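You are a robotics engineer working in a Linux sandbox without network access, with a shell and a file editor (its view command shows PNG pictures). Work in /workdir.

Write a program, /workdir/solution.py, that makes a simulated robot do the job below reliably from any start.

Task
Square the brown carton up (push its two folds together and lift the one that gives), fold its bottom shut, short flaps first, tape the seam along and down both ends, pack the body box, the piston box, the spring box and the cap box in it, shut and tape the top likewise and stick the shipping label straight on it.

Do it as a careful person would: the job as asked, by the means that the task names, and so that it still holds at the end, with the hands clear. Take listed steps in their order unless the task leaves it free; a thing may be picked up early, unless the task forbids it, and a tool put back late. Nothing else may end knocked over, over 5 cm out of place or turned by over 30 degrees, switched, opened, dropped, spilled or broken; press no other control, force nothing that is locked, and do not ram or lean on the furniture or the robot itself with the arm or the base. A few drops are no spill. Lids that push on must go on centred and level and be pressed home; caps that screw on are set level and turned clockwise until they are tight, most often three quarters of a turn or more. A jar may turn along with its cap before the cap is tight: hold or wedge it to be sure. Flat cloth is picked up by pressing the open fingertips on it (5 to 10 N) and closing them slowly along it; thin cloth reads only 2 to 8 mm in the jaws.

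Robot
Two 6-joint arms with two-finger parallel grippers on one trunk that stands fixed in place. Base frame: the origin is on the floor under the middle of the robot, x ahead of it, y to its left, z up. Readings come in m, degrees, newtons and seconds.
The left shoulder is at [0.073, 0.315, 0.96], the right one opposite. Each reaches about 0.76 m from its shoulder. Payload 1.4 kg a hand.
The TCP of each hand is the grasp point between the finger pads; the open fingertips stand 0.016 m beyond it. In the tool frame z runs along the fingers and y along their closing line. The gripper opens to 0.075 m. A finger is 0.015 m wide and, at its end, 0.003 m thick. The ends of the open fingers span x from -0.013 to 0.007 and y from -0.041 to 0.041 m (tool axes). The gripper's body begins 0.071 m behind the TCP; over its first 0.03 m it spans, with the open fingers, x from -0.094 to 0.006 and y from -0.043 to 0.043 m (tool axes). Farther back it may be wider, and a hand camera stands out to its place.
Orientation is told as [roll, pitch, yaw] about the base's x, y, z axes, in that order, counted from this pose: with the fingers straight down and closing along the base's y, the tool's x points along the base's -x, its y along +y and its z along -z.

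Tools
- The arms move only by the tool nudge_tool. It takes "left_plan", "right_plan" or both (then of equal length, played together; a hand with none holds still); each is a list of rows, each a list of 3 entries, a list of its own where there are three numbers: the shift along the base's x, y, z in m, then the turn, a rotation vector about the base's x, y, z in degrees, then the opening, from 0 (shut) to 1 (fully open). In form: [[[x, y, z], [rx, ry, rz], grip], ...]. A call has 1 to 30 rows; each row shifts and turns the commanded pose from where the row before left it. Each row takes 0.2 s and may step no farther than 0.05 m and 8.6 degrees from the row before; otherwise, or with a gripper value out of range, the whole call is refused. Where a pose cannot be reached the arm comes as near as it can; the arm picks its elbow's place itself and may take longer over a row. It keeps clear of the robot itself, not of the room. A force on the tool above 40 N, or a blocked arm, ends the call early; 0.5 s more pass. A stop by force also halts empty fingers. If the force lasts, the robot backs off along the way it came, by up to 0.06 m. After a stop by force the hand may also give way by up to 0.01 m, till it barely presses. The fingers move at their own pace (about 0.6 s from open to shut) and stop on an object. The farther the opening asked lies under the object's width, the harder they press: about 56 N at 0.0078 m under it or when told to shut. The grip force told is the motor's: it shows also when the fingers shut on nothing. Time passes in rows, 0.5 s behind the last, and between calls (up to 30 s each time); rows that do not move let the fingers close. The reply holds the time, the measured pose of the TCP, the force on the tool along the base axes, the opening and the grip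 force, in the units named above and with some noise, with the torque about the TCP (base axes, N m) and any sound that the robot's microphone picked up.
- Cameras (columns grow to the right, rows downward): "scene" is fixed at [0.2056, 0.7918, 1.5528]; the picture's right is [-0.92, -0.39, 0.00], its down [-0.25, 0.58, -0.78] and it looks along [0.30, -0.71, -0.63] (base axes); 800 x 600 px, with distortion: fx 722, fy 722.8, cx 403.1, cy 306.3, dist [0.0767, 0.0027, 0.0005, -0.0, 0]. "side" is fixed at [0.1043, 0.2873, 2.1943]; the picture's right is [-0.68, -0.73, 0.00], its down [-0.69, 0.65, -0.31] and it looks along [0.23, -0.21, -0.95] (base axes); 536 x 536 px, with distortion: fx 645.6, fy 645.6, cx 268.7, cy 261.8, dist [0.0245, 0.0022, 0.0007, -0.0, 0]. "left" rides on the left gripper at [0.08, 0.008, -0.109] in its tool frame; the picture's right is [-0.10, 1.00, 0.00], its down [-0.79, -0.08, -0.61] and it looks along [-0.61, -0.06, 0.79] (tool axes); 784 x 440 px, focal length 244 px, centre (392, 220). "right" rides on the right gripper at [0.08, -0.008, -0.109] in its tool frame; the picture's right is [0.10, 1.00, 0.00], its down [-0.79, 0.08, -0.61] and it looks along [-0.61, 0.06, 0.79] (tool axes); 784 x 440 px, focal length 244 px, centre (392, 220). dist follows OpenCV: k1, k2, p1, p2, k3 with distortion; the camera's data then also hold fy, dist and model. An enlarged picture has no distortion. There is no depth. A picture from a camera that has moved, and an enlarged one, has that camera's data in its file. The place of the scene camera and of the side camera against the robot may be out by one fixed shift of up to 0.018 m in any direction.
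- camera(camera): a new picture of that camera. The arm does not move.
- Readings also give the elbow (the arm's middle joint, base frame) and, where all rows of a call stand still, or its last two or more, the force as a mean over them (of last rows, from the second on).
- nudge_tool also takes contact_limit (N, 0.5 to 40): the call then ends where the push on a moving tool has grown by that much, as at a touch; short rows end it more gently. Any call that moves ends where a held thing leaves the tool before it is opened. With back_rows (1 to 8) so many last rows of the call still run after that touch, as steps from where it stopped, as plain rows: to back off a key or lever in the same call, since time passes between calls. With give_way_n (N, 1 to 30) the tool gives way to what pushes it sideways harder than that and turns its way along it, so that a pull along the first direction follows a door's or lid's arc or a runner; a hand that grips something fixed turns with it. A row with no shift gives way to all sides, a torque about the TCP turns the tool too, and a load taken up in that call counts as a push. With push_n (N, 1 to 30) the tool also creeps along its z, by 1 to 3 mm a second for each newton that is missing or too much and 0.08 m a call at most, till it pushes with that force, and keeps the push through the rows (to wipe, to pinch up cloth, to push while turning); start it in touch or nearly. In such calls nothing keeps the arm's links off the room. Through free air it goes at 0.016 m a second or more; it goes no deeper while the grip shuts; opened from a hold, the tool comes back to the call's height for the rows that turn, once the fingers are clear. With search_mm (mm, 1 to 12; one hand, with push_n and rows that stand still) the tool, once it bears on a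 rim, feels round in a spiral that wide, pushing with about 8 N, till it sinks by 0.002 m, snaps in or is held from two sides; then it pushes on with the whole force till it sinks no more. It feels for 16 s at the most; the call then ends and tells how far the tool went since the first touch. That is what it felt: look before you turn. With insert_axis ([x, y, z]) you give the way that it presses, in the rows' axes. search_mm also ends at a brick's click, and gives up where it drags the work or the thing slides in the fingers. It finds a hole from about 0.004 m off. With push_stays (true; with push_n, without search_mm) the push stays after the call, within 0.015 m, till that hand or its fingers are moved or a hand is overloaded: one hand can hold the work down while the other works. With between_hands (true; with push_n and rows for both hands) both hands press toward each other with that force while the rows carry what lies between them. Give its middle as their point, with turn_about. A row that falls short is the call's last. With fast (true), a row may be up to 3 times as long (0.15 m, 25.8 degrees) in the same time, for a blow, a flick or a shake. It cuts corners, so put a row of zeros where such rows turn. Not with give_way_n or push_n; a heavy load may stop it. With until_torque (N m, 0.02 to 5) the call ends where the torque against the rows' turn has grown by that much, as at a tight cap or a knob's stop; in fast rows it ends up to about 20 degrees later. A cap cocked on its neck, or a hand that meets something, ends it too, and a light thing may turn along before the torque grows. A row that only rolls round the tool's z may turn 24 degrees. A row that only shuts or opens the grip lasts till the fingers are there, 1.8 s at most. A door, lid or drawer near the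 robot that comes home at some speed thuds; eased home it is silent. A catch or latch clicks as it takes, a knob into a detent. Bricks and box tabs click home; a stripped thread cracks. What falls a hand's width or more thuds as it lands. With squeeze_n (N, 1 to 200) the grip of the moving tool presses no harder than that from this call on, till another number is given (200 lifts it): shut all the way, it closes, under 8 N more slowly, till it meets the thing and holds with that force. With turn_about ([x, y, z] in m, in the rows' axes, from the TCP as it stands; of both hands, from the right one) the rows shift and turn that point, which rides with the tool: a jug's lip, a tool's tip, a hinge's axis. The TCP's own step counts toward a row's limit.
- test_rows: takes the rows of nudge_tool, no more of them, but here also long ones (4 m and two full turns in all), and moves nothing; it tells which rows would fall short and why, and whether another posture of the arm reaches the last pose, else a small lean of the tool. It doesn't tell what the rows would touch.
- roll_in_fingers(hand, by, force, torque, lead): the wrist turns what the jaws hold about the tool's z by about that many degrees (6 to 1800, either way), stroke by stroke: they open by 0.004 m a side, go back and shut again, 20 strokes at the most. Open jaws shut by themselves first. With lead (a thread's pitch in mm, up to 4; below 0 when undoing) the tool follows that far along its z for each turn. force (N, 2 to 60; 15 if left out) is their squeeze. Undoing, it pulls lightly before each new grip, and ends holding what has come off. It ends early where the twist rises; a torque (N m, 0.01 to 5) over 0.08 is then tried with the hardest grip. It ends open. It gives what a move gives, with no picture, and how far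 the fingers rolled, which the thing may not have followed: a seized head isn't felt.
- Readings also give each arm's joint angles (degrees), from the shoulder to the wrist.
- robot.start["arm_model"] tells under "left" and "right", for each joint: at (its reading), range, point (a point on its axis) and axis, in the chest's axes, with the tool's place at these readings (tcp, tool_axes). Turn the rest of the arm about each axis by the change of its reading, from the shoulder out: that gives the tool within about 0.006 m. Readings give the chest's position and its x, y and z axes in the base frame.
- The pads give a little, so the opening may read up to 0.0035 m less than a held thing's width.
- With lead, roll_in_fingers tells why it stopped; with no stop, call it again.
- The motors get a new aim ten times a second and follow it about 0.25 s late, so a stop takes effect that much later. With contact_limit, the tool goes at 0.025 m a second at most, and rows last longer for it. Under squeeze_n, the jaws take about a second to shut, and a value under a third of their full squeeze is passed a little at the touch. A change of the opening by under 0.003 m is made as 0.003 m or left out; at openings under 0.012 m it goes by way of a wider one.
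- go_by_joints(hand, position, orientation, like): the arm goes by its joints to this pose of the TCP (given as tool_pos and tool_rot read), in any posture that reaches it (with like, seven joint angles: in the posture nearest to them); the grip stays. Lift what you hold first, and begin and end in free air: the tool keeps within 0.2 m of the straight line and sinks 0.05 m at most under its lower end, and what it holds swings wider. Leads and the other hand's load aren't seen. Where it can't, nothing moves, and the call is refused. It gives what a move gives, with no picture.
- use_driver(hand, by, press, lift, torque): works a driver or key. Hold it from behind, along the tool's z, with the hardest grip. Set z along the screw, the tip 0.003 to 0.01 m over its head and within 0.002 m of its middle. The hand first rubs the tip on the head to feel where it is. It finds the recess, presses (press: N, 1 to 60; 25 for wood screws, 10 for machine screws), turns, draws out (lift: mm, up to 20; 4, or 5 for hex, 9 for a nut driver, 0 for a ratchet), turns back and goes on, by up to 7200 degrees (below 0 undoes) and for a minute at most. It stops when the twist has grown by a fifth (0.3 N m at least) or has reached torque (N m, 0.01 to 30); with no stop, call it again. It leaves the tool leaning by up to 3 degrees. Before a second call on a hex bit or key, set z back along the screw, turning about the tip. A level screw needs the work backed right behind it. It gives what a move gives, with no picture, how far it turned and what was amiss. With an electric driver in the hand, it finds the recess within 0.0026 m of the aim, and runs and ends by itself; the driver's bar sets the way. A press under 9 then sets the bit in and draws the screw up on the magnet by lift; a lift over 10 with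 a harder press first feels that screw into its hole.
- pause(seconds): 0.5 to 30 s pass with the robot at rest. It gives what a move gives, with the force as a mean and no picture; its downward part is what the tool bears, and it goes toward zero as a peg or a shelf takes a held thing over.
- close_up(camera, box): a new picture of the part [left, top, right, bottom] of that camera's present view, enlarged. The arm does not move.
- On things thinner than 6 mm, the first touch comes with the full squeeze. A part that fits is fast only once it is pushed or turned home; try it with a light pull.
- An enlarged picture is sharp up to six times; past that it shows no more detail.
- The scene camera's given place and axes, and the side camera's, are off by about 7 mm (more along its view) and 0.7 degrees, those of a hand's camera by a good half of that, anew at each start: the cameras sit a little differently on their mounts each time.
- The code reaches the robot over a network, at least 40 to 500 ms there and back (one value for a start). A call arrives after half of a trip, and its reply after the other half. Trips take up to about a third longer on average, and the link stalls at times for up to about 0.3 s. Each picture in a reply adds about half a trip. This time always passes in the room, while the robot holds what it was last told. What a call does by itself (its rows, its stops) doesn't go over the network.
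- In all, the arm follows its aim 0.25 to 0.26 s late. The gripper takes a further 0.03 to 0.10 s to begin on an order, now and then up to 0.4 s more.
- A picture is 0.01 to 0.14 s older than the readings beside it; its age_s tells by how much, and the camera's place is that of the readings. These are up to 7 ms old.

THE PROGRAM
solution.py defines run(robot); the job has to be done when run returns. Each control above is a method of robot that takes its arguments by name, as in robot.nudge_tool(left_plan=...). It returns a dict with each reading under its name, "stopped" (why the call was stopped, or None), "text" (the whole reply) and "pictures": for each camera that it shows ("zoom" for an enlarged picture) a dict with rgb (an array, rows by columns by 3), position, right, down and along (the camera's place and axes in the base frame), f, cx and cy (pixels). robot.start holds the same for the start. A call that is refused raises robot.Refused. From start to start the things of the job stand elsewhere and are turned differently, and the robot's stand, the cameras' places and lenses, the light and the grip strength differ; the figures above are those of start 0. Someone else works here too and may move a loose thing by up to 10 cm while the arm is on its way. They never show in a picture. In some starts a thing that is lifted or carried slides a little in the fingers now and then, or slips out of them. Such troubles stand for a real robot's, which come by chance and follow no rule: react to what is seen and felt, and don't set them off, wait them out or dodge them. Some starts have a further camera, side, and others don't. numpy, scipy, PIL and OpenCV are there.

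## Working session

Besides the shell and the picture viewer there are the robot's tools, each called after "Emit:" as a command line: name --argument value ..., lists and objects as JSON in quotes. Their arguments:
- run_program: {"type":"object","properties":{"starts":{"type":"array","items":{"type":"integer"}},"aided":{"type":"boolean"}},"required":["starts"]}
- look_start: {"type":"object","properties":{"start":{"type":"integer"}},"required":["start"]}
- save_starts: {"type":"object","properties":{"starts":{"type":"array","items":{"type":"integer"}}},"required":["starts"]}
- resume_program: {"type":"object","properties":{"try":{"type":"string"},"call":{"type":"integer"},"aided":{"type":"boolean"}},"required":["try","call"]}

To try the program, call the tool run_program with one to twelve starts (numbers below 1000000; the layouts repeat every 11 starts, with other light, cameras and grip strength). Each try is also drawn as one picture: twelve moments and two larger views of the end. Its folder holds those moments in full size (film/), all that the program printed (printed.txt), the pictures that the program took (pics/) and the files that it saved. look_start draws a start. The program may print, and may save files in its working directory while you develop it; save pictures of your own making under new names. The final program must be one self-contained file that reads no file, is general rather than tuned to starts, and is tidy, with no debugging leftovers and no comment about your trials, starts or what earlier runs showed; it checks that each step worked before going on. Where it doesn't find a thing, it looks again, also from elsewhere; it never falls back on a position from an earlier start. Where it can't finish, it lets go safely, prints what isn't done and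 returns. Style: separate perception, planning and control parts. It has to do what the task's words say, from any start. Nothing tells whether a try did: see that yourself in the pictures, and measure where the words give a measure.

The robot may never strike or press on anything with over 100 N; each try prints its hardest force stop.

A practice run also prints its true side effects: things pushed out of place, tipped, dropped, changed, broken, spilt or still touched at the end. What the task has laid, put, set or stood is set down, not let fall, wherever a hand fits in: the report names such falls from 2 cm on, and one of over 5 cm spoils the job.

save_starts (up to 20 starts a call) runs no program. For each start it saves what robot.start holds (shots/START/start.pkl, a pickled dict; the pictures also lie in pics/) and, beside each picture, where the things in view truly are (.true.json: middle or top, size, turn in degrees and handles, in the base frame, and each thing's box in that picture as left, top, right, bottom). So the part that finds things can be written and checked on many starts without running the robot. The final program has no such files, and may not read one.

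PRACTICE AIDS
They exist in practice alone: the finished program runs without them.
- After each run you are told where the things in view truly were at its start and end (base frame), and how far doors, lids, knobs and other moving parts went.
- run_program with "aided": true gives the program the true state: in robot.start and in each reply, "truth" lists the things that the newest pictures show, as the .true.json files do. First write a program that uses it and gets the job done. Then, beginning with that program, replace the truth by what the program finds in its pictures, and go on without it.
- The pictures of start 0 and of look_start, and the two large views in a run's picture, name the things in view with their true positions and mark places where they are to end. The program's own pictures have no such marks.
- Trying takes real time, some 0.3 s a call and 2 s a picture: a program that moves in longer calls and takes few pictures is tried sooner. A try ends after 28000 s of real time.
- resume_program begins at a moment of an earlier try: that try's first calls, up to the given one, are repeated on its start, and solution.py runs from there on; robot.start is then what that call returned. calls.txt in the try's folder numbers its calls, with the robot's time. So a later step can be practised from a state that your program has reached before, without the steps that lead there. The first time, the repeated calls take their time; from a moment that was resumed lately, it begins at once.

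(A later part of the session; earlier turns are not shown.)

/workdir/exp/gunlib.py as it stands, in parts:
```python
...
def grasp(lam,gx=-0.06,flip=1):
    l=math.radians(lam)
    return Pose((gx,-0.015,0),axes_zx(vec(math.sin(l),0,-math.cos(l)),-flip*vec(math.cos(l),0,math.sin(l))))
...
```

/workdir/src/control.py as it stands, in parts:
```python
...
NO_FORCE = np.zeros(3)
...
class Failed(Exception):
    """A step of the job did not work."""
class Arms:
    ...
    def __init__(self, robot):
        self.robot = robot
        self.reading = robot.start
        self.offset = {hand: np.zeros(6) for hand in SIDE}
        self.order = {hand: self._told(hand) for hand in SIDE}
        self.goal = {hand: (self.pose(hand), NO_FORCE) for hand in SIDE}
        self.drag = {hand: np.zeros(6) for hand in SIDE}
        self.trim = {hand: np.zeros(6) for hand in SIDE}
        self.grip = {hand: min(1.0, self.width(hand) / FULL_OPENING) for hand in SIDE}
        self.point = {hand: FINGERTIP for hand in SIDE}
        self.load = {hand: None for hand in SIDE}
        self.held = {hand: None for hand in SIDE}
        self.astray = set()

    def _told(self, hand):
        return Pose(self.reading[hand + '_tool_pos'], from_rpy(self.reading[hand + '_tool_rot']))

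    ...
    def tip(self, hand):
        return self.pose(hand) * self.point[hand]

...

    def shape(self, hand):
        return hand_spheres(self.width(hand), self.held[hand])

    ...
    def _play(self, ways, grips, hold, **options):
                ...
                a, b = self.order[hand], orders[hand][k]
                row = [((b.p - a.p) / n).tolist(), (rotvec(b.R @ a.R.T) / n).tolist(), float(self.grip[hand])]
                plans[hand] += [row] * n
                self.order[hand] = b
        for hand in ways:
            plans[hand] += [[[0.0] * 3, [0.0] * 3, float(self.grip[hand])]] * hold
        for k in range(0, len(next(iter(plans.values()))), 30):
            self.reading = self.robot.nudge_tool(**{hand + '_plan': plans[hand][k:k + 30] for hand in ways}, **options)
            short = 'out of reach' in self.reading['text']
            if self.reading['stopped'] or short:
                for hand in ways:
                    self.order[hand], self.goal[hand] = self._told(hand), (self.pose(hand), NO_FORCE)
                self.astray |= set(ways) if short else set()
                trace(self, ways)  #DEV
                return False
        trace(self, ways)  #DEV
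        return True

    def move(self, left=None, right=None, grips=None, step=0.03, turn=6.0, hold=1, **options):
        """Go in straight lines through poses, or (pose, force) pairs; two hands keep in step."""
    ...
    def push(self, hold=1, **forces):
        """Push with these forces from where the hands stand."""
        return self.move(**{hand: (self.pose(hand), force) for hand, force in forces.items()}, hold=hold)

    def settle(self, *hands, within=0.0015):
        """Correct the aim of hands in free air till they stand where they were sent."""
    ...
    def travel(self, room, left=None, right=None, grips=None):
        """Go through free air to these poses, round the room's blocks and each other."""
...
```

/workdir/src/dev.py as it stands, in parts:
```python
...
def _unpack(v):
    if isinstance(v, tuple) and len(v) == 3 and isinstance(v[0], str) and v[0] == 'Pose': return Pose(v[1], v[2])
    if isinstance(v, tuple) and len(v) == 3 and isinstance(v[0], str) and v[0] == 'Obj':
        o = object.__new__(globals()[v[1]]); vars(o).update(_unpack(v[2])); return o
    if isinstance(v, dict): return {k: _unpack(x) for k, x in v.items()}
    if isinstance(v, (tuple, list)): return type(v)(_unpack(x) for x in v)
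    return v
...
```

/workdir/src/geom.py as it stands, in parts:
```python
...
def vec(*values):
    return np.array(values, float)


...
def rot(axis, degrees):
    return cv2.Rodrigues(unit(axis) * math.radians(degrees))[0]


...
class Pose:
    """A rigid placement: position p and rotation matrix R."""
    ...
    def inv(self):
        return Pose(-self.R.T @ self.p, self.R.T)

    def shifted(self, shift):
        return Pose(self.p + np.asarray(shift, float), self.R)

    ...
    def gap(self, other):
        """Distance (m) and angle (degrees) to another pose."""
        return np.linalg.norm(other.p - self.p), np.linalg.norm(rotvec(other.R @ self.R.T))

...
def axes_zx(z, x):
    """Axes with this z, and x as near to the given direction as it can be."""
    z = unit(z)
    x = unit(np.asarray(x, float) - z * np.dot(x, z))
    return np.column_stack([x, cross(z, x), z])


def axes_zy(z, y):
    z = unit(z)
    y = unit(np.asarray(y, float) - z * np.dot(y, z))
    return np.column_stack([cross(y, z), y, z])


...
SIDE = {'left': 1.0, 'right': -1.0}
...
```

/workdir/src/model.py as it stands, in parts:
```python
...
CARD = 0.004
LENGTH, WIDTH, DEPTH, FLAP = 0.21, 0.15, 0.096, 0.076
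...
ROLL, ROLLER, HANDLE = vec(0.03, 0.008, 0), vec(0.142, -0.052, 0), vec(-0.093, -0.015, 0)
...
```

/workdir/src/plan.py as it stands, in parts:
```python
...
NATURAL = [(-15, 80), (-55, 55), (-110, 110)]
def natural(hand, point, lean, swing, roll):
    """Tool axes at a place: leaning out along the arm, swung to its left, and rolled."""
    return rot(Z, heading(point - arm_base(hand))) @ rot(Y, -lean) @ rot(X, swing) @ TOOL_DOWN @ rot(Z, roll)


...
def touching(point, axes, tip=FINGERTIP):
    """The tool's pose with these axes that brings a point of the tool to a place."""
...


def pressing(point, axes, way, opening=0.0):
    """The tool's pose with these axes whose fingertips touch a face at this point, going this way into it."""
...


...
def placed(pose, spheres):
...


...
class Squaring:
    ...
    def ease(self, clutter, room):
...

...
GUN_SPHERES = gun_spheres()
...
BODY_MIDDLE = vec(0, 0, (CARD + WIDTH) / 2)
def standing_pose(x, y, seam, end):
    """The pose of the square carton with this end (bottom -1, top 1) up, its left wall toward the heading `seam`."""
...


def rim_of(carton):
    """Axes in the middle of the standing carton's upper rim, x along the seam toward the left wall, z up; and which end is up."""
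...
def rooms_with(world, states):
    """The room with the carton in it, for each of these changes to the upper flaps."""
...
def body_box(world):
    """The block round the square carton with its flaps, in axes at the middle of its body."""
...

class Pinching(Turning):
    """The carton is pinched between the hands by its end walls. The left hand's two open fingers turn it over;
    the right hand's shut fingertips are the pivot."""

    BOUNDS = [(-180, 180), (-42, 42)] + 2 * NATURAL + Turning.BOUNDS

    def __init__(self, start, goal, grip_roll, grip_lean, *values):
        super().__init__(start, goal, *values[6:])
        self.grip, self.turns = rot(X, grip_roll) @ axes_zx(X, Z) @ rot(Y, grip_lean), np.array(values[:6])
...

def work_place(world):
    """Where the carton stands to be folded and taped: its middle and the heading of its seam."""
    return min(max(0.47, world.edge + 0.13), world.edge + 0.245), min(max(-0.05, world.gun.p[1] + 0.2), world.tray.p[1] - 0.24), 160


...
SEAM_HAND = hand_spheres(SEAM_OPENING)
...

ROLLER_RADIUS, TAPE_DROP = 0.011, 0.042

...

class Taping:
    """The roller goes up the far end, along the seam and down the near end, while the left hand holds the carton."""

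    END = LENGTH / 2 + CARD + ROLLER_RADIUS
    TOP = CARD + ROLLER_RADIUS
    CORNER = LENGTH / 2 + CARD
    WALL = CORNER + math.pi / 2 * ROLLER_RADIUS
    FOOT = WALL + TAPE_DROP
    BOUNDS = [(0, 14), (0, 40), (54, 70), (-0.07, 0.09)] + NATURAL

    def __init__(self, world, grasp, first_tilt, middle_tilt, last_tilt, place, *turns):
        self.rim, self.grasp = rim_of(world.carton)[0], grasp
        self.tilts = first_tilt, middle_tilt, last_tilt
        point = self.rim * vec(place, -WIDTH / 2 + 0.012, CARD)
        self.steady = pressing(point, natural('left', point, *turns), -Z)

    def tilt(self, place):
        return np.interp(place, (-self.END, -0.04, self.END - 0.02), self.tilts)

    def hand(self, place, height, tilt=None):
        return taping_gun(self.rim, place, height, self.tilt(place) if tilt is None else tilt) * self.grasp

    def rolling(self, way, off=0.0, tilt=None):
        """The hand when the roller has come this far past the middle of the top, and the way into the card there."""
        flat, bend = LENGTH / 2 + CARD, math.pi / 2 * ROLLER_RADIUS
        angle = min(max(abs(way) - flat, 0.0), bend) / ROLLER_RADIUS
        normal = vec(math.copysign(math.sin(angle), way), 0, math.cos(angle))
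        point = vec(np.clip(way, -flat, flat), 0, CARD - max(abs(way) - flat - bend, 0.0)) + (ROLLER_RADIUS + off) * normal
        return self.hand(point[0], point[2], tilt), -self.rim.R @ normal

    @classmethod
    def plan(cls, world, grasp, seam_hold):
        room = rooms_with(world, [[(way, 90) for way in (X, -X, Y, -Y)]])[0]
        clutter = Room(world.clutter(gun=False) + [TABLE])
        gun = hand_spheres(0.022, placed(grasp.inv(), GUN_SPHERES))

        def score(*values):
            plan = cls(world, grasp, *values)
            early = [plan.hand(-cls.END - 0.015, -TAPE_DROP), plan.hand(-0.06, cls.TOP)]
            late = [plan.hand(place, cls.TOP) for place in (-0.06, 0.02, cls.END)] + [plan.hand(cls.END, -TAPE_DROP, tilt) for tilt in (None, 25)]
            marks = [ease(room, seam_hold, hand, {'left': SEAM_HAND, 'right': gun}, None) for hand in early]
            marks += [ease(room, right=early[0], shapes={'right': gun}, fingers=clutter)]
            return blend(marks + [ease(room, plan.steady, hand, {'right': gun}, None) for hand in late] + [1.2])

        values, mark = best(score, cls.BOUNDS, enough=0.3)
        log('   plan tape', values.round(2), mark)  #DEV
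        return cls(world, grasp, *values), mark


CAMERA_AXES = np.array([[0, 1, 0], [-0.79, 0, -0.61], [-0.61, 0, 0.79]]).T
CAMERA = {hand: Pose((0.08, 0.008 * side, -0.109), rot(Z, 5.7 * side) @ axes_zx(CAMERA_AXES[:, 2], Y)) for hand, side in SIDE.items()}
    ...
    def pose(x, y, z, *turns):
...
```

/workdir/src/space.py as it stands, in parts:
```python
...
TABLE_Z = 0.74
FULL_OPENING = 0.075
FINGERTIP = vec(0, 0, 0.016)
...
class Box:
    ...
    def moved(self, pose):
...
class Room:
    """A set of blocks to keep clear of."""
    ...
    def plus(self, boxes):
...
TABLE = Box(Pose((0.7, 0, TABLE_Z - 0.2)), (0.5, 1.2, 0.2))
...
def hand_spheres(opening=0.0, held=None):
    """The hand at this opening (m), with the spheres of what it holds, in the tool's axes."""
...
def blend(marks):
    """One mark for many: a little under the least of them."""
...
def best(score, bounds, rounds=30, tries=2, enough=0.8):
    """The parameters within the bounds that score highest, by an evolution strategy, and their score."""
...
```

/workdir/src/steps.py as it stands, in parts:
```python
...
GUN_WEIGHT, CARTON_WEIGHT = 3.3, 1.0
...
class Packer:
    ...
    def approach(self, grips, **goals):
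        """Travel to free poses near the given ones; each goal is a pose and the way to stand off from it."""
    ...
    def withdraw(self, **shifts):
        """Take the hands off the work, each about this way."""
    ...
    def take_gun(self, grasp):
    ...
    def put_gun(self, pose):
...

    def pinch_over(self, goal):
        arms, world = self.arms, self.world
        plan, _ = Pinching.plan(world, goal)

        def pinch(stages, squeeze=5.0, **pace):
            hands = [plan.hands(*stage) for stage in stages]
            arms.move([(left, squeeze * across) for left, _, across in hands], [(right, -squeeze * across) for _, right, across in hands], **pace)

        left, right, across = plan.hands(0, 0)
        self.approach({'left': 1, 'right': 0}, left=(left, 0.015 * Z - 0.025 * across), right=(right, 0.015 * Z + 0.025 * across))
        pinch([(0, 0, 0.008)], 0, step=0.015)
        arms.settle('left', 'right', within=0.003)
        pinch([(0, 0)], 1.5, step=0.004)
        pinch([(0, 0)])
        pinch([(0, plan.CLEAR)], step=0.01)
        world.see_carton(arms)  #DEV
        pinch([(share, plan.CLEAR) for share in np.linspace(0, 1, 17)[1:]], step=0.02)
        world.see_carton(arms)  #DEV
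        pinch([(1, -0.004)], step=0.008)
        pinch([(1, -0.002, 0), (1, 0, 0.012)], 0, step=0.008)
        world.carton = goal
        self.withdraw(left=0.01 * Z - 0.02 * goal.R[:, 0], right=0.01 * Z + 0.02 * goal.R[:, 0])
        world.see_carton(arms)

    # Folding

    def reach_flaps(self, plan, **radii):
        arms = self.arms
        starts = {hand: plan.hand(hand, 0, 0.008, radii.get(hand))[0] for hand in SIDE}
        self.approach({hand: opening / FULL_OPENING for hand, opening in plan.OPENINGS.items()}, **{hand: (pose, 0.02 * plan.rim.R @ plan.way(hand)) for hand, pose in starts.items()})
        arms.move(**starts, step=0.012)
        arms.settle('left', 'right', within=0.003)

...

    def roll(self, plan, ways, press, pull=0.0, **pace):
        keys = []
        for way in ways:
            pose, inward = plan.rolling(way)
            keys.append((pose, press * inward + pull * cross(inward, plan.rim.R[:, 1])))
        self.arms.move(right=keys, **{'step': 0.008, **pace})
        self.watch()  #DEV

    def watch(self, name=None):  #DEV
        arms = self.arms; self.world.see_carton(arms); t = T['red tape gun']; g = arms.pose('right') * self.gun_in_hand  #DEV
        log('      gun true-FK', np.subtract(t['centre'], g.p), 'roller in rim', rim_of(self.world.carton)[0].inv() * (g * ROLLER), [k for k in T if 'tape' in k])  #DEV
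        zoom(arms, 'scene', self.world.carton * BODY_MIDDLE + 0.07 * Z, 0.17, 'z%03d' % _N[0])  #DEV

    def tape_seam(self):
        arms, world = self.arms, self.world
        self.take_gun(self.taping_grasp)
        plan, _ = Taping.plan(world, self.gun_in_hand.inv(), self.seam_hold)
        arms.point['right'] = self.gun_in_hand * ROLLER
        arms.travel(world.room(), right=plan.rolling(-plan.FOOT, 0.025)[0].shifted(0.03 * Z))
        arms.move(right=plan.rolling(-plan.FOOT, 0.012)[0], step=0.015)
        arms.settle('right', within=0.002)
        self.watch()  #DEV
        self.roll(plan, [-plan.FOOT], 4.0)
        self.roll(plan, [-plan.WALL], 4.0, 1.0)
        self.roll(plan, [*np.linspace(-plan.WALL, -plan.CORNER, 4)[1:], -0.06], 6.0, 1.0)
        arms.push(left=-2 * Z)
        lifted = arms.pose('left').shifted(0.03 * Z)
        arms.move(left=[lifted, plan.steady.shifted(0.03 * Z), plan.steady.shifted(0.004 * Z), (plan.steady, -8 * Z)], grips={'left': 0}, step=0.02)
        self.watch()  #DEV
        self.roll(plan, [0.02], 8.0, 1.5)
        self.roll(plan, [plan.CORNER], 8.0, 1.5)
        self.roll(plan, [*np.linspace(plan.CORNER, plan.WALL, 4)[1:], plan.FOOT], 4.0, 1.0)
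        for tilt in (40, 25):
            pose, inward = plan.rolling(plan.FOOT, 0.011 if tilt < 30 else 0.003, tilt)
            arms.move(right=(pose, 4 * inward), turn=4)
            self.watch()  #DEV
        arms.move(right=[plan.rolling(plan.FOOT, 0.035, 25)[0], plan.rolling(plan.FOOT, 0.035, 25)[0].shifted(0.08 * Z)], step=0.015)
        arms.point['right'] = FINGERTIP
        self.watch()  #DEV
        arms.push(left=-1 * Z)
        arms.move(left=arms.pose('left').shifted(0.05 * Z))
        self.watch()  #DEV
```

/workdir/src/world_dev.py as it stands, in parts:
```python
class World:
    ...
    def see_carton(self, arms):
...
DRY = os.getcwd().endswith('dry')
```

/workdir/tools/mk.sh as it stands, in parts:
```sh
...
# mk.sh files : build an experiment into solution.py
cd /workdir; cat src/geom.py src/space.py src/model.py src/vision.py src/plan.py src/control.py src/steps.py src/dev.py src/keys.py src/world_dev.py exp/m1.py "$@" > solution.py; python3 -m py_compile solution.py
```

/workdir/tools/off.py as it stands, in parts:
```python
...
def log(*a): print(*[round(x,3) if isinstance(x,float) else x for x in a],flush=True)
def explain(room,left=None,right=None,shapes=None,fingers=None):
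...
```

```bash
cd /workdir && cat src/space.py | sed -n '1,188p'; grep -n "^def \|^class \|^[A-Z_]* *=" src/geom.py
```

```text
# ---------------------------------------------------------------------------
# Planning: room for the arms
# ---------------------------------------------------------------------------

TABLE_Z = 0.74
FULL_OPENING = 0.075
FINGERTIP = vec(0, 0, 0.016)

# Spheres (x, y, z in the tool's axes, radius) that stand for one shut finger and for the rest of the hand.
FINGER_SPHERES = np.array([
    [0.0005, 0.001, 0.010, 0.006], [-0.005, 0.001, -0.002, 0.010], [-0.007, 0.003, -0.023, 0.013], [-0.027, 0.003, -0.025, 0.010],
    [-0.008, 0.011, -0.052, 0.015], [-0.040, 0.010, -0.046, 0.014], [-0.063, 0.012, -0.056, 0.013], [-0.084, 0.013, -0.063, 0.012]])
PALM_SPHERES = np.array([
    [-0.012, 0.026, -0.078, 0.020], [-0.012, -0.026, -0.078, 0.020], [-0.076, 0.026, -0.078, 0.020],
    [-0.076, -0.026, -0.078, 0.020], [-0.046, 0, -0.098, 0.042], [-0.044, 0, -0.135, 0.034],
    [0.010, 0, -0.123, 0.012], [0.048, 0, -0.123, 0.012], [0.087, 0, -0.121, 0.023]])
LINK_SHARES = np.array([(1 - s) * np.eye(4)[i] + s * np.eye(4)[i + 1]
                        for i, n in enumerate((5, 6, 2)) for s in np.linspace(0, 1, n + 1)[1:]])
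LINKS = len(LINK_SHARES) + 1
FINGERS = slice(LINKS + len(PALM_SPHERES), LINKS + len(PALM_SPHERES) + 2 * len(FINGER_SPHERES))
KNUCKLES = FINGERS.start + np.flatnonzero(np.tile(FINGER_SPHERES[:, 2] < -0.02, 2))


class Box:
    """A block in the room: its middle and axes, and its half sizes."""

    def __init__(self, frame, half):
        self.frame, self.half = frame, np.array(half, float)

    def moved(self, pose):
        return Box(pose * self.frame, self.half)

    def corners(self):
        return self.frame * (self.half * np.array([(x, y, z) for x in (-1, 1) for y in (-1, 1) for z in (-1, 1)]))


class Room:
    """A set of blocks to keep clear of."""

    def __init__(self, boxes, base=None):
        parts = [np.array(part) for part in zip(*[([box.frame.p], box.frame.R, [box.half]) for box in boxes])]
        if base is not None:
            parts = [np.concatenate(pair) for pair in zip(parts, (base.middles, base.axes, base.halves))]
        self.middles, self.axes, self.halves = parts

    def plus(self, boxes):
        return Room(boxes, self)

    def gap(self, spheres):
        """Least gap between the spheres and the blocks."""
        over = np.abs((spheres[:, :3] - self.middles) @ self.axes) - self.halves
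        outside = np.sqrt((np.maximum(over, 0) ** 2).sum(axis=2)) + np.minimum(over.max(axis=2), 0)
        return (outside - spheres[:, 3]).min()


TABLE = Box(Pose((0.7, 0, TABLE_Z - 0.2)), (0.5, 1.2, 0.2))
TRUNK = [Box(Pose((0, 0, 0.70)), (0.13, 0.44, 0.225)), Box(Pose((-0.02, 0, 1.4)), (0.07, 0.07, 0.5))]


def hand_spheres(opening=0.0, held=None):
    """The hand at this opening (m), with the spheres of what it holds, in the tool's axes."""
    finger = FINGER_SPHERES + (0, opening / 2, 0, 0)
    return np.vstack([PALM_SPHERES, finger, finger * (1, -1, 1, 1)] + ([] if held is None else [held]))


SHUT_HAND, OPEN_HAND = hand_spheres(), hand_spheres(FULL_OPENING)


def arm_spheres(hand, q, shape=SHUT_HAND):
    """Spheres (x, y, z, radius) that stand for the arm and its hand at these joint angles."""
    tool, points, axes = chain(hand, q)
    spheres = np.empty((LINKS + len(shape), 4))
    spheres[:LINKS - 1, :3], spheres[:LINKS, 3] = LINK_SHARES @ points[1:5], 0.044
    spheres[LINKS - 1, :3] = points[4] + 0.048 * SIDE[hand] * axes[4]
    spheres[LINKS:, :3], spheres[LINKS:, 3] = tool * shape[:, :3], shape[:, 3]
    return spheres


def clearance(a, b):
    """Least gap between two sets of spheres."""
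    return (np.sqrt(((a[:, None, :3] - b[None, :, :3]) ** 2).sum(axis=2)) - a[:, None, 3] - b[None, :, 3]).min()


def ease(room, left=None, right=None, shapes=None, fingers=None):
    """How freely the arms stand at these poses: 1 is ample, 0 is just enough.

    The fingers, which are meant to touch the work, are only kept clear of the room `fingers`."""
    marks, arms = [], []
    for hand, pose in (('left', left), ('right', right)):
        if pose is not None:
            q, margin = inverse(hand, pose)
            spheres = arm_spheres(hand, q, (shapes or {}).get(hand, SHUT_HAND))
            marks += [(margin - 4) / 14, (room.gap(spheres[7:FINGERS.start]) - 0.005) / 0.025,
                      (room.gap(spheres[KNUCKLES]) + 0.001) / 0.008]
            if len(spheres) > FINGERS.stop and fingers is not None:
                marks.append((fingers.gap(spheres[FINGERS.stop:]) - 0.005) / 0.02)
            if fingers is not None:
                marks.append(fingers.gap(spheres[FINGERS]) / 0.015)
            spheres[FINGERS, 3] -= 0.008
            arms.append(spheres)
    if len(arms) == 2:
        marks.append((clearance(*arms) - 0.035) / 0.04)
    return blend(marks)


def blend(marks):
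    """One mark for many: a little under the least of them."""
    marks = np.asarray(marks, float)
    return marks.min() - math.log(np.exp(8 * (marks.min() - marks)).sum()) / 8


def best(score, bounds, rounds=30, tries=2, enough=0.8):
    """The parameters within the bounds that score highest, by an evolution strategy, and their score."""
    low, high = np.array(bounds, float).T
    chance, count = np.random.default_rng(0), 12 + 3 * len(low)
    weights = np.log(count // 3 + 0.5) - np.log(np.arange(count // 3) + 1)
    weights /= weights.sum()
    top, top_mark = None, -np.inf
    for _ in range(tries):
        middle, spread = np.full(len(low), 0.5), np.eye(len(low)) * 0.09
        for k in range(rounds):
            trials = middle + chance.normal(size=(count * (1 if k else 3), len(low))) @ np.linalg.cholesky(spread).T
            trials = np.clip(trials, 0, 1)
            marks = np.array([score(*(low + trial * (high - low))) for trial in trials])
            order = np.argsort(-marks)[:len(weights)]
            if marks[order[0]] > top_mark:
                top, top_mark = trials[order[0]], marks[order[0]]
            steps = trials[order] - middle
            middle, spread = middle + weights @ steps, 0.65 * spread + 0.35 * (steps.T * weights) @ steps
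            if k > 4 and marks[order[0]] - marks[order[-1]] < 0.015:
                break
        if top_mark > enough:
            break
    return low + top * (high - low), top_mark


def standing_off(room, hand, pose, shift, shape=SHUT_HAND):
    """A free pose for the hand, as near as may be to this pose shifted."""
    def score(*values):
        free = ease(room, **{hand: nudged(pose.shifted(shift), values)}, shapes={hand: shape}, fingers=room)
        return blend([free, 0.5]) - 15 * np.linalg.norm(values[:3]) - 0.02 * np.linalg.norm(values[3:])

    values, mark = best(score, [(-0.025, 0.025)] * 3 + [(-15, 15)] * 3, 10, 1)
    return nudged(pose.shifted(shift), values if mark > score(*[0] * 6) else [0] * 6)


def sweep(stations, step=7.0):
    """Joint angles along straight lines between these, no farther apart than the step."""
    out = [stations[0]]
    for a, b in zip(stations, stations[1:]):
        n = max(1, math.ceil(np.abs((b - a) * (1.5, 1.5, 1.3, 1, 1, 0.7)).max() / step))
        out += [a + (b - a) * (i + 1) / n for i in range(n)]
    return out


def route(hand, start, goal, room, shape, other):
    """Joint angles for a way through free air past the room and the other arm's spheres, and its least gap."""
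    def gap(q):
        spheres = arm_spheres(hand, q, shape)
        return min(room.gap(spheres[7:]), clearance(spheres, other) - 0.025)

    ends = [inverse(hand, pose)[0] for pose in (start, goal)]
    slack = [max(0.0, 0.025 - gap(q)) for q in ends]

    def least(stations):
        way = sweep(stations)
        spare = [max(s * max(0.0, 1 - np.abs(q - end).max() / 14) for s, end in zip(slack, ends)) for q in way]
        return min(gap(q) + s for q, s in zip(way, spare))

    def detour(*p):
        vias = [inverse(hand, Pose(pose.p + p[i:i + 3], pose.toward(far, p[i + 3]).R))
                for pose, far, i in ((start, goal, 0), (goal, start, 4))]
        return [ends[0], vias[0][0], vias[1][0], ends[1]], min(vias[0][1], vias[1][1])

    def score(*p):
        stations, margin = detour(*p)
        if margin < -10:
            return margin / 14 - 5
        return blend([(margin - 4) / 8, least(stations) / 0.02, 1.4]) - 5e-4 * np.abs(np.diff(stations, axis=0)).sum()

    stations = ends
    if least(stations) < 0.02:
        values, _ = best(score, [(-0.14, 0.1), (-0.16, 0.16), (-0.02, 0.2), (0, 0.5)] * 2, 8, 2, 0.4)
        if detour(*values)[1] > 2:
            stations = max(stations, detour(*values)[0], key=least)
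    return sweep(stations), least(stations)
12:TOOL_DOWN = np.diag([-1.0, 1.0, -1.0])
15:def vec(*values):
19:def unit(v):
24:def cross(a, b):
28:def rot(axis, degrees):
32:def rotvec(matrix):
37:def from_rotvec(degrees):
41:def wrap(degrees, period=360.0):
45:def heading(v):
49:def level(degrees):
53:class Pose:
92:def nudged(pose, values):
97:def from_rpy(rpy):
101:def to_rpy(R):
105:def axes_zx(z, x):
112:def axes_zy(z, y):
118:def aim(yaw, lean=0.0, roll=0.0):
127:SIDE = {'left': 1.0, 'right': -1.0}
128:OTHER = {'left': 'right', 'right': 'left'}
129:SHOULDER_Z = 0.96
131:JOINT_RANGE = np.array([[-148, 173], [-88, 118], [2, 175], [-88, 88], [2, 178], [-118, 118]], float)
134:def arm_base(hand):
138:def chain(hand, q):
165:def forward(hand, q):
169:def inverse(hand, pose):
199:JOINT_STIFFNESS = np.array([80.0, 80.0, 80.0, 10.0, 10.0, 10.0])
202:def jacobian(hand, q, point):
```

```bash
cd /workdir && python3 - <<'E'
import re
p='src/control.py'; s=open(p).read()
s=s.replace("""        self.astray = set()

""","""        self.astray = set()
        self.sounds = ''

""",1)
s=s.replace("""            short = 'out of reach' in self.reading['text']
""","""            self.sounds += ''.join(line for line in self.reading['text'].splitlines() if line.startswith('heard'))
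            short = 'out of reach' in self.reading['text']
""",1)
s=s.replace("""    def shape(self, hand):""","""    def heard(self, sound):
        \"\"\"Whether there was this sound since the last time of asking.\"\"\"
        sounds, self.sounds = self.sounds, ''
        return sound in sounds

    def shape(self, hand):""",1)
open(p,'w').write(s)

p='src/plan.py'; s=open(p).read()
a=s.index('ROLLER_RADIUS, TAPE_DROP'); b=s.index('CAMERA_AXES =')
s=s[:a]+'''class Taping:
    """The roller goes up the far end, along the seam and down the near end, while the left hand holds the carton.

    Places are those of the roller's axle, in the axes of the rim."""

    END, TOP, DROP = LENGTH / 2 + CARD + 0.008, 0.009, 0.055
    BOUNDS = [(0, 14), (0, 40), (54, 70), (-0.05, 0.06)] + NATURAL

    def __init__(self, world, grasp, first_tilt, middle_tilt, last_tilt, place, *turns):
        rim = rim_of(world.carton)[0]
        self.rim, self.grasp = Pose(rim.p, axes_zx(Z, -np.sign(rim.R[0, 0]) * rim.R[:, 0])), grasp
        self.tilts, self.shift = (first_tilt, middle_tilt, last_tilt), np.zeros(3)
        point = self.rim * vec(place, -WIDTH / 2 + 0.018, CARD / 2)
        self.steady = pressing(point, natural('left', point, *turns), -Z)

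    def hand(self, place, height, tilt=None):
        """At no tilt the gun's nose points down; with more, the handle leads."""
        tilt = np.interp(place, (-self.END, -0.04, self.END - 0.02), self.tilts) if tilt is None else tilt
        axes = self.rim.R @ np.column_stack([-Z, -X, Y]) @ rot(Z, tilt)
        return touching(self.rim * (vec(place, 0, height) + self.shift), axes, ROLLER) * self.grasp

    @classmethod
    def plan(cls, world, grasp, seam_hold):
        room = rooms_with(world, [[(way, 90) for way in (X, -X, Y, -Y)]])[0]
        clutter = Room(world.clutter(gun=False) + [TABLE])
        gun = hand_spheres(0.022, placed(grasp.inv(), GUN_SPHERES))

        def score(*values):
            plan = cls(world, grasp, *values)
            early = [plan.hand(-cls.END - 0.015, -cls.DROP), plan.hand(-0.05, cls.TOP)]
            late = [plan.hand(place, cls.TOP) for place in (-0.05, 0.02, cls.END)] + [plan.hand(cls.END, -cls.DROP, tilt) for tilt in (None, 30)]
            marks = [ease(room, seam_hold, hand, {'left': SEAM_HAND, 'right': gun}, None) for hand in early]
            marks += [ease(room, right=early[0], shapes={'right': gun}, fingers=clutter)]
            return blend(marks + [ease(room, plan.steady, hand, {'right': gun}, None) for hand in late] + [1.2]) - 2 * abs(values[3])

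        values, mark = best(score, cls.BOUNDS, enough=0.3)
        log('   plan tape', values.round(2), mark)  #DEV
        return cls(world, grasp, *values), mark


'''+s[b:]
a=s.index('class Pinching'); b=s.index('def work_place')
s=s[:a]+'''class Overturning:
    """The carton is pinched between the hands by its long walls and turned end over end.
    The right hand's two open fingers turn it; the left hand's shut fingertips are the pivot."""

    OPENING, CLEAR, REACH = 0.07, 0.015, WIDTH / 2 + CARD
    SHAPES = {'right': hand_spheres(OPENING)}
    BOUNDS = [(0.0, 0.028), (-25, 25)] + 3 * [(-35, 35)] + 2 * NATURAL + 2 * [(-0.07, 0.07), (-0.08, 0.1), (-35, 25)] + [(0, 0.05)]

    def __init__(self, world, sense, facing, offset, roll, *values):
        self.leans, self.turns, self.extra = values[:3], np.reshape(values[3:9], (2, 3)), values[15]
        self.moves = np.reshape(values[9:15], (2, 3))
        leftward = Z * np.sign(world.carton.R[1, 2])
        self.axle = Pose(BODY_MIDDLE + offset * Y, axes_zy(leftward, Y))
        self.start, self.sense, self.roll = world.carton * self.axle, sense, roll + 90 * facing
        self.box = body_box(world).moved(self.axle.inv() * Pose(BODY_MIDDLE))

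    def body(self, share, lift=CLEAR):
        """The axes of the pinch, z toward the left hand, when the carton's lowest corner is so far over the table."""
        arch = math.sin(math.pi * share)
        x, y, yaw = share * self.moves[0] + arch * self.moves[1]
        axes = rot(Z, yaw) @ self.start.R @ rot(Z, self.sense * 180 * share)
        height = TABLE_Z - (self.box.corners() @ axes[2]).min() + lift + arch * self.extra
        return Pose((self.start.p[0] + x, self.start.p[1] + y, height), axes)

    def carton(self, share):
        return self.body(share, 0) * self.axle.inv()

    def hands(self, share, lift=CLEAR, off=0.0):
        """Both hands, so far off the walls, and the way from the right one to the left."""
        body, reach = self.body(share, lift), self.REACH + off
        pivot, across = body * (reach * Z), body.R[:, 2]
        axes = natural('left', pivot, *((1 - share) * self.turns[0] + share * self.turns[1]))
        grip = rot(Z, self.roll) @ rot(Y, np.interp(share, (0, 0.5, 1), self.leans))
        return pressing(pivot, axes, -across), body * pressing(-reach * Z, grip, Z), across

    @classmethod
    def plan(cls, world):
        clutter, room = Room(world.clutter()), Room([TABLE] + world.clutter())

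        def score(*values):
            plan, marks = cls(world, *values), [1.0]
            corners = np.column_stack([plan.box.corners(), np.zeros(8)])
            for share in np.linspace(0, 1, 7):
                stage = (share, cls.CLEAR) if 0 < share < 1 else (share, 0, 0.008)
                body = plan.body(*stage[:2])
                marks += [ease(room.plus([plan.box.moved(body)]), *plan.hands(*stage)[:2], cls.SHAPES, clutter),
                          (clutter.gap(placed(body, corners)) - 0.012) / 0.015]
            marks.append((plan.body(1).p[0] - world.edge - 0.1) / 0.03)
            return blend(marks) - np.abs(plan.moves[:, :2]).sum() - 3 * plan.extra - 0.002 * np.abs(plan.turns[0] - plan.turns[1]).sum()

        options = [(kind, *best(lambda *values: score(*kind, *values), cls.BOUNDS, 24, 1)) for kind in itertools.product((1, -1), repeat=2)]
        kind, values, mark = max(options, key=lambda option: option[2])
        log('   plan overturn', values.round(2), [(o[0], round(float(o[2]), 2)) for o in options])  #DEV
        return cls(world, *kind, *values), mark


'''+s[b:]
open(p,'w').write(s)

p='src/steps.py'; s=open(p).read()
a=s.index('    def roll(self'); b=s.index('    def watch(self')
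s=s[:a]+'''    def roll(self, plan, *stations, step=0.006, **keys):
        """Lead the roller through stations (place, height, force in the rim's axes). Gives its miss at the last one."""
        way = [(plan.hand(place, height), plan.rim.R @ force) for place, height, force in stations]
        if not self.arms.move(right=way, step=step, **keys):
            raise Failed('the tape gun was stopped')
        place = plan.rim.inv() * self.arms.tip('right')
        miss = place - plan.shift - (stations[-1][0], 0, stations[-1][1])
        plan.shift[1] = np.clip(plan.shift[1] - 0.6 * place[1], -0.01, 0.01)
        log('        roller', 1000 * place, 'shift', 1000 * plan.shift)  #DEV
        return miss

    def tape_far_end(self, plan):
        """Roll the tape up the far end and on to the top. The roller takes the corner lightly, or it would jump."""
        arms, wall, top, foot = self.arms, -plan.END, plan.TOP, -plan.DROP
        arms.travel(self.world.room(), right=plan.hand(wall - 0.025, foot + 0.03))
        arms.move(right=plan.hand(wall - 0.012, foot), step=0.015)
        arms.settle('right', within=0.002)
        hold, force = arms.goal['left']
        plan.shift[0] += self.roll(plan, (wall, foot, 2 * X))[0]
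        arms.heard('rip')
        for press in (4.5, 6.0):
            self.roll(plan, (wall, foot, press * X), (wall, -0.015, press * X), left=(hold, force - 2 * plan.rim.R[:, 0]))
            if arms.heard('rip') or DRY:
                break
            self.roll(plan, (wall, foot, X))
        else:
            raise Failed('the tape does not take')
        self.roll(plan, (wall, -0.015, 1.5 * X), left=(hold, force))
        self.roll(plan, (wall, -0.003, 1.5 * X), (wall + 0.003, top - 0.002, X - Z), (wall + 0.01, top + 0.003, -Z), (wall + 0.02, top, -1.5 * Z), step=0.004)
        plan.shift[2] += self.roll(plan, (wall + 0.02, top, -6 * Z))[2]
        self.roll(plan, (-0.05, top, -6.5 * Z))

    def tape_near_end(self, plan):
        """Take the roller round the near corner, roll the tape down that end and tip the blade into it."""
        arms, wall, top, foot = self.arms, plan.END, plan.TOP, -plan.DROP
        hold, force = arms.goal['left']
        plan.shift[2] += self.roll(plan, (wall - 0.024, top, -Z))[2]
        self.roll(plan, (wall - 0.01, top + 0.004, -0.5 * Z), (wall + 0.004, top, NO_FORCE), (wall + 0.009, -0.004, NO_FORCE), (wall + 0.009, -0.022, NO_FORCE))
        arms.settle('right', within=0.002)
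        plan.shift[0] += self.roll(plan, (wall, -0.022, -2 * X))[0]
        self.roll(plan, (wall, -0.023, -4.5 * X), (wall, -0.04, -4.5 * X), left=(hold, force + 2 * plan.rim.R[:, 0]))
        self.roll(plan, (wall, foot, -4.5 * X))
        self.watch()  #DEV
        arms.heard('snap')
        for tilt in (46, 40, 34, 28):
            arms.move(right=(plan.hand(wall + 0.0004 * (46 - tilt), foot, tilt), -4.5 * plan.rim.R[:, 0]), turn=3)
            log('        tilt', tilt, 1000 * (plan.rim.inv() * arms.tip('right')))  #DEV
            if arms.heard('snap') or DRY:
                break
        else:
            raise Failed('the tape is not cut')
        arms.push(left=force, right=NO_FORCE)
        arms.move(right=[plan.hand(wall + 0.03, foot, tilt), plan.hand(wall + 0.035, top + 0.025, tilt)], step=0.015)

    def tape_seam(self):
        arms, world = self.arms, self.world
        self.take_gun(self.taping_grasp)
        plan, _ = Taping.plan(world, self.gun_in_hand.inv(), self.seam_hold)
        arms.point['right'] = self.gun_in_hand * ROLLER
        self.tape_far_end(plan)
        arms.push(left=-2 * Z)
        lifted = arms.pose('left').shifted(0.03 * Z)
        arms.move(left=[lifted, plan.steady.shifted(0.03 * Z), plan.steady.shifted(0.004 * Z), (plan.steady, -14 * Z)], grips={'left': 0}, step=0.02)
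        for place, press in ((0.0, 6.5), (0.05, 6.0), (plan.END - 0.024, 5.0)):
            self.roll(plan, (place, plan.TOP, -press * Z))
        self.tape_near_end(plan)
        arms.point['right'] = FINGERTIP
        arms.push(left=-1 * Z)
        arms.move(left=arms.pose('left').shifted(0.05 * Z))
        self.put_gun(self.stand)
        self.watch()  #DEV

'''+s[b:s.index('    def tape_seam(self):', b)]
a=s.index('    def pinch_over'); b=s.index('    # Folding')
s=s[:a]+'''    def overturn(self):
        """Turn the carton over from its open end on to its taped bottom."""
        arms, world = self.arms, self.world
        plan, _ = Overturning.plan(world)

        def pinch(stages, squeeze=6.0, **pace):
            hands = [plan.hands(*stage) for stage in stages]
            arms.move([(left, -squeeze * across) for left, _, across in hands], [(right, squeeze * across) for _, right, across in hands], **pace)

        left, right, across = plan.hands(0, 0)
        self.approach({'left': 0, 'right': plan.OPENING / FULL_OPENING}, left=(left, 0.015 * Z + 0.025 * across), right=(right, 0.015 * Z - 0.025 * across))
        pinch([(0, 0, 0.008)], 0, step=0.015)
        arms.settle('left', 'right', within=0.002)
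        pinch([(0, 0)], 1.5, step=0.004)
        pinch([(0, 0)])
        for hand, wall in (('left', 1), ('right', -1)):
            arms.load[hand] = FINGERTIP, CARTON_WEIGHT / 2
        pinch([(0, plan.CLEAR)], step=0.008)
        world.see_carton(arms)  #DEV
        for first in (0, 0.25, 0.5, 0.75):
            pinch([(share,) for share in np.linspace(first, first + 0.25, 9)[1:]], step=0.015)
            world.see_carton(arms)  #DEV
            log('      want', plan.carton(first + 0.25).p + plan.CLEAR * Z, plan.carton(first + 0.25).R[:, 0], plan.carton(first + 0.25).R[:, 1])  #DEV
        arms.load = {hand: None for hand in SIDE}
        pinch([(1, -0.004)], step=0.006)
        pinch([(1, -0.002, 0), (1, 0, 0.012)], 0, step=0.008)
        world.carton, across = plan.carton(1), plan.hands(1)[2]
        self.withdraw(left=0.015 * Z + 0.02 * across, right=0.015 * Z - 0.02 * across)
        world.see_carton(arms)

'''+s[b:]
open(p,'w').write(s)
E
cat tools/off.py; cat tmp/q1.py | head -30; sed -n 53,124p src/geom.py
```

```text
import os
os.makedirs('/workdir/tmp/dry',exist_ok=True); os.chdir('/workdir/tmp/dry')
exec(''.join(open('/workdir/src/%s.py' % n).read() for n in ('geom','space','model','vision','plan','control','steps','dev','keys','world_dev')))
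def log(*a): print(*[round(x,3) if isinstance(x,float) else x for x in a],flush=True)
def explain(room,left=None,right=None,shapes=None,fingers=None):
    o=[];A=[]
    for hand,pose in (('left',left),('right',right)):
        if pose is not None:
            q,m=inverse(hand,pose); s=arm_spheres(hand,q,(shapes or {}).get(hand,SHUT_HAND)); A.append(s)
            k=int(np.argmin([room.gap(s[i:i+1]) for i in range(7,FINGERS.start)]))+7
            o.append('%s q%s m%.0f room%.0f(%d)%s'%(hand[0],q.round().astype(int).tolist(),m,1000*room.gap(s[7:FINGERS.start]),k-LINKS,'' if fingers is None else ' fing%.0f'%(1000*fingers.gap(s[FINGERS]))))
    print('     ',' | '.join(o),'arms%.0f'%(1000*clearance(*A)) if len(A)==2 else '')
exec(open('/workdir/tools/off.py').read())
S=_unpack(pickle.load(open('/workdir/runs/028_start5/cp_placed.pkl','rb'))); world=S['state']['packer'].world
for x,y,seam in ((0.47,0,158),(0.47,0,170),(0.47,0,180),(0.50,0,170),(0.44,0,170)):
  world.carton=standing_pose(x,y,seam,-1); print(x,y,seam)
  plan,m=LongFolding.plan(world,90)
  st=plan.stages(90); rooms=dict(zip(st,rooms_with(world,[zip([plan.way(h) for h in SIDE],f) for f in st])))
  print(np.round(plan.marks(rooms),2))
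  if seam==158:
    for f,room in rooms.items(): explain(room,*(plan.hand(h,k)[0] for h,k in zip(SIDE,f)),plan.SHAPES)
class Pose:
    """A rigid placement: position p and rotation matrix R."""

    def __init__(self, p=(0, 0, 0), R=None):
        self.p = np.array(p, float)
        self.R = np.eye(3) if R is None else np.array(R, float)

    def __mul__(self, other):
        if isinstance(other, Pose):
            return Pose(self.p + self.R @ other.p, self.R @ other.R)
        return np.asarray(other, float) @ self.R.T + self.p

    def inv(self):
        return Pose(-self.R.T @ self.p, self.R.T)

    def shifted(self, shift):
        return Pose(self.p + np.asarray(shift, float), self.R)

    def backed(self, distance):
        """The same pose, drawn back along its own z."""
        return self.shifted(-distance * self.R[:, 2])

    def turned(self, axis, degrees, about=None):
        turn = rot(axis, degrees)
        about = self.p if about is None else np.asarray(about, float)
        return Pose(about + turn @ (self.p - about), turn @ self.R)

    def toward(self, other, share):
        turn = from_rotvec(share * rotvec(other.R @ self.R.T))
        return Pose(self.p + share * (other.p - self.p), turn @ self.R)

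    def gap(self, other):
        """Distance (m) and angle (degrees) to another pose."""
        return np.linalg.norm(other.p - self.p), np.linalg.norm(rotvec(other.R @ self.R.T))

    def __repr__(self):
        return 'Pose(%s, %s)' % (np.round(self.p, 4).tolist(), np.round(to_rpy(self.R), 1).tolist())


def nudged(pose, values):
    """A pose shifted by the first three values and turned by the rotation vector in the last three."""
    return Pose(pose.p + values[:3], from_rotvec(values[3:6]) @ pose.R)


def from_rpy(rpy):
    return Rotation.from_euler('xyz', rpy, degrees=True).as_matrix() @ TOOL_DOWN


def to_rpy(R):
    return Rotation.from_matrix(R @ TOOL_DOWN).as_euler('xyz', degrees=True)


def axes_zx(z, x):
    """Axes with this z, and x as near to the given direction as it can be."""
    z = unit(z)
    x = unit(np.asarray(x, float) - z * np.dot(x, z))
    return np.column_stack([x, cross(z, x), z])


def axes_zy(z, y):
    z = unit(z)
    y = unit(np.asarray(y, float) - z * np.dot(y, z))
    return np.column_stack([cross(y, z), y, z])


def aim(yaw, lean=0.0, roll=0.0):
    """Tool axes: fingers down, then leaning out by `lean` toward `yaw`, rolled about their own line."""
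    return rot(Z, yaw) @ rot(Y, -lean) @ TOOL_DOWN @ rot(Z, roll)


# ---------------------------------------------------------------------------
# Kinematics
```

```bash
cd /workdir && cat > tmp/q2.py <<'E'
exec(open('/workdir/tools/off.py').read())
S=_unpack(pickle.load(open('/workdir/runs/037_start5/cp_taped.pkl','rb'))); world=S['state']['packer'].world
import time
for x,y,seam in ((0.48,0.0,160),(0.47,0,145)):
  world.carton=standing_pose(x,y,seam,-1); print(x,y,seam); t=time.time()
  plan,m=Overturning.plan(world); print(time.time()-t)
  room=Room([TABLE]+world.clutter())
  for s in np.linspace(0,1,7):
    st=(s,0.015 if 0<s<1 else 0)
    explain(room.plus([plan.box.moved(plan.body(*st))]),*plan.hands(*st)[:2],plan.SHAPES)
  print(plan.body(1), plan.carton(1)*BODY_MIDDLE)
E
python3 tmp/q2.py
```

```text
0.48 0.0 160
   plan overturn [  0.01   1.84  33.24 -24.72 -35.    44.18 -49.97 -25.67  46.24 -40.58 -16.53   0.02   0.06  24.92   0.06   0.02   7.15   0.  ] [((1, 1), 0.36), ((1, -1), -1.65), ((-1, 1), -0.22), ((-1, -1), -0.82)]
29.439889669418335
      l q[8, 52, 74, 32, 30, -2] m28 room47(1) | r q[16, 23, 120, -4, 47, -36] m45 room32(8) arms165
      l q[6, 48, 68, 40, 31, -1] m29 room46(1) | r q[9, 37, 100, -6, 18, -7] m16 room43(8) arms164
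      l q[3, 47, 70, 37, 33, 0] m31 room46(1) | r q[8, 57, 95, -70, 19, 69] m17 room46(8) arms162
      l q[2, 47, 79, 25, 34, -1] m32 room43(3) | r q[11, 62, 99, -70, 36, 91] m18 room30(-4) arms164
      l q[2, 42, 84, 24, 36, -1] m34 room40(3) | r q[12, 53, 98, -35, 36, 98] m20 room62(8) arms164
      l q[1, 39, 95, 16, 37, -2] m35 room37(3) | r q[12, 52, 90, 0, 36, 102] m16 room56(8) arms164
      l q[2, 42, 106, 0, 38, -4] m36 room35(3) | r q[13, 64, 74, 32, 36, 104] m14 room25(2) arms164
Pose([0.5012, 0.0649, 0.8152], [90.0, -0.0, 4.9]) [0.501 0.065 0.792]
0.47 0 145
   plan overturn [   0.01  -25.     29.55   -5.93  -34.99   75.59  -39.89 -110.     67.62  -35.07 -110.      0.07    0.04   25.     -0.      0.02   25.      0.04] [((1, 1), -0.5), ((1, -1), -3.0), ((-1, 1), -1.35), ((-1, -1), -2.0)]
29.296755075454712
      l q[6, 56, 108, -51, 30, 100] m18 room13(8) | r q[32, 16, 148, -47, 81, -33] m27 room16(8) arms167
      l q[3, 39, 116, -40, 30, 98] m20 room39(8) | r q[13, 18, 124, -20, 35, -22] m33 room49(2) arms166
      l q[1, 33, 120, -36, 31, 97] m21 room48(8) | r q[9, 37, 104, -26, 12, 11] m10 room56(8) arms164
      l q[0, 38, 121, -41, 32, 97] m21 room57(8) | r q[9, 60, 92, -75, 12, 77] m10 room43(8) arms164
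      l q[0, 36, 119, -35, 33, 97] m21 room59(8) | r q[9, 55, 98, -59, 21, 91] m19 room73(-2) arms165
      l q[0, 42, 115, -37, 35, 97] m21 room44(8) | r q[10, 48, 107, -41, 36, 102] m16 room55(3) arms166
      l q[1, 59, 105, -43, 37, 98] m20 room14(2) | r q[12, 51, 109, -26, 48, 118] m0 room11(4) arms167
Pose([0.54, 0.0398, 0.8216], [90.0, 0.0, -10.0]) [0.54  0.04  0.792]
```

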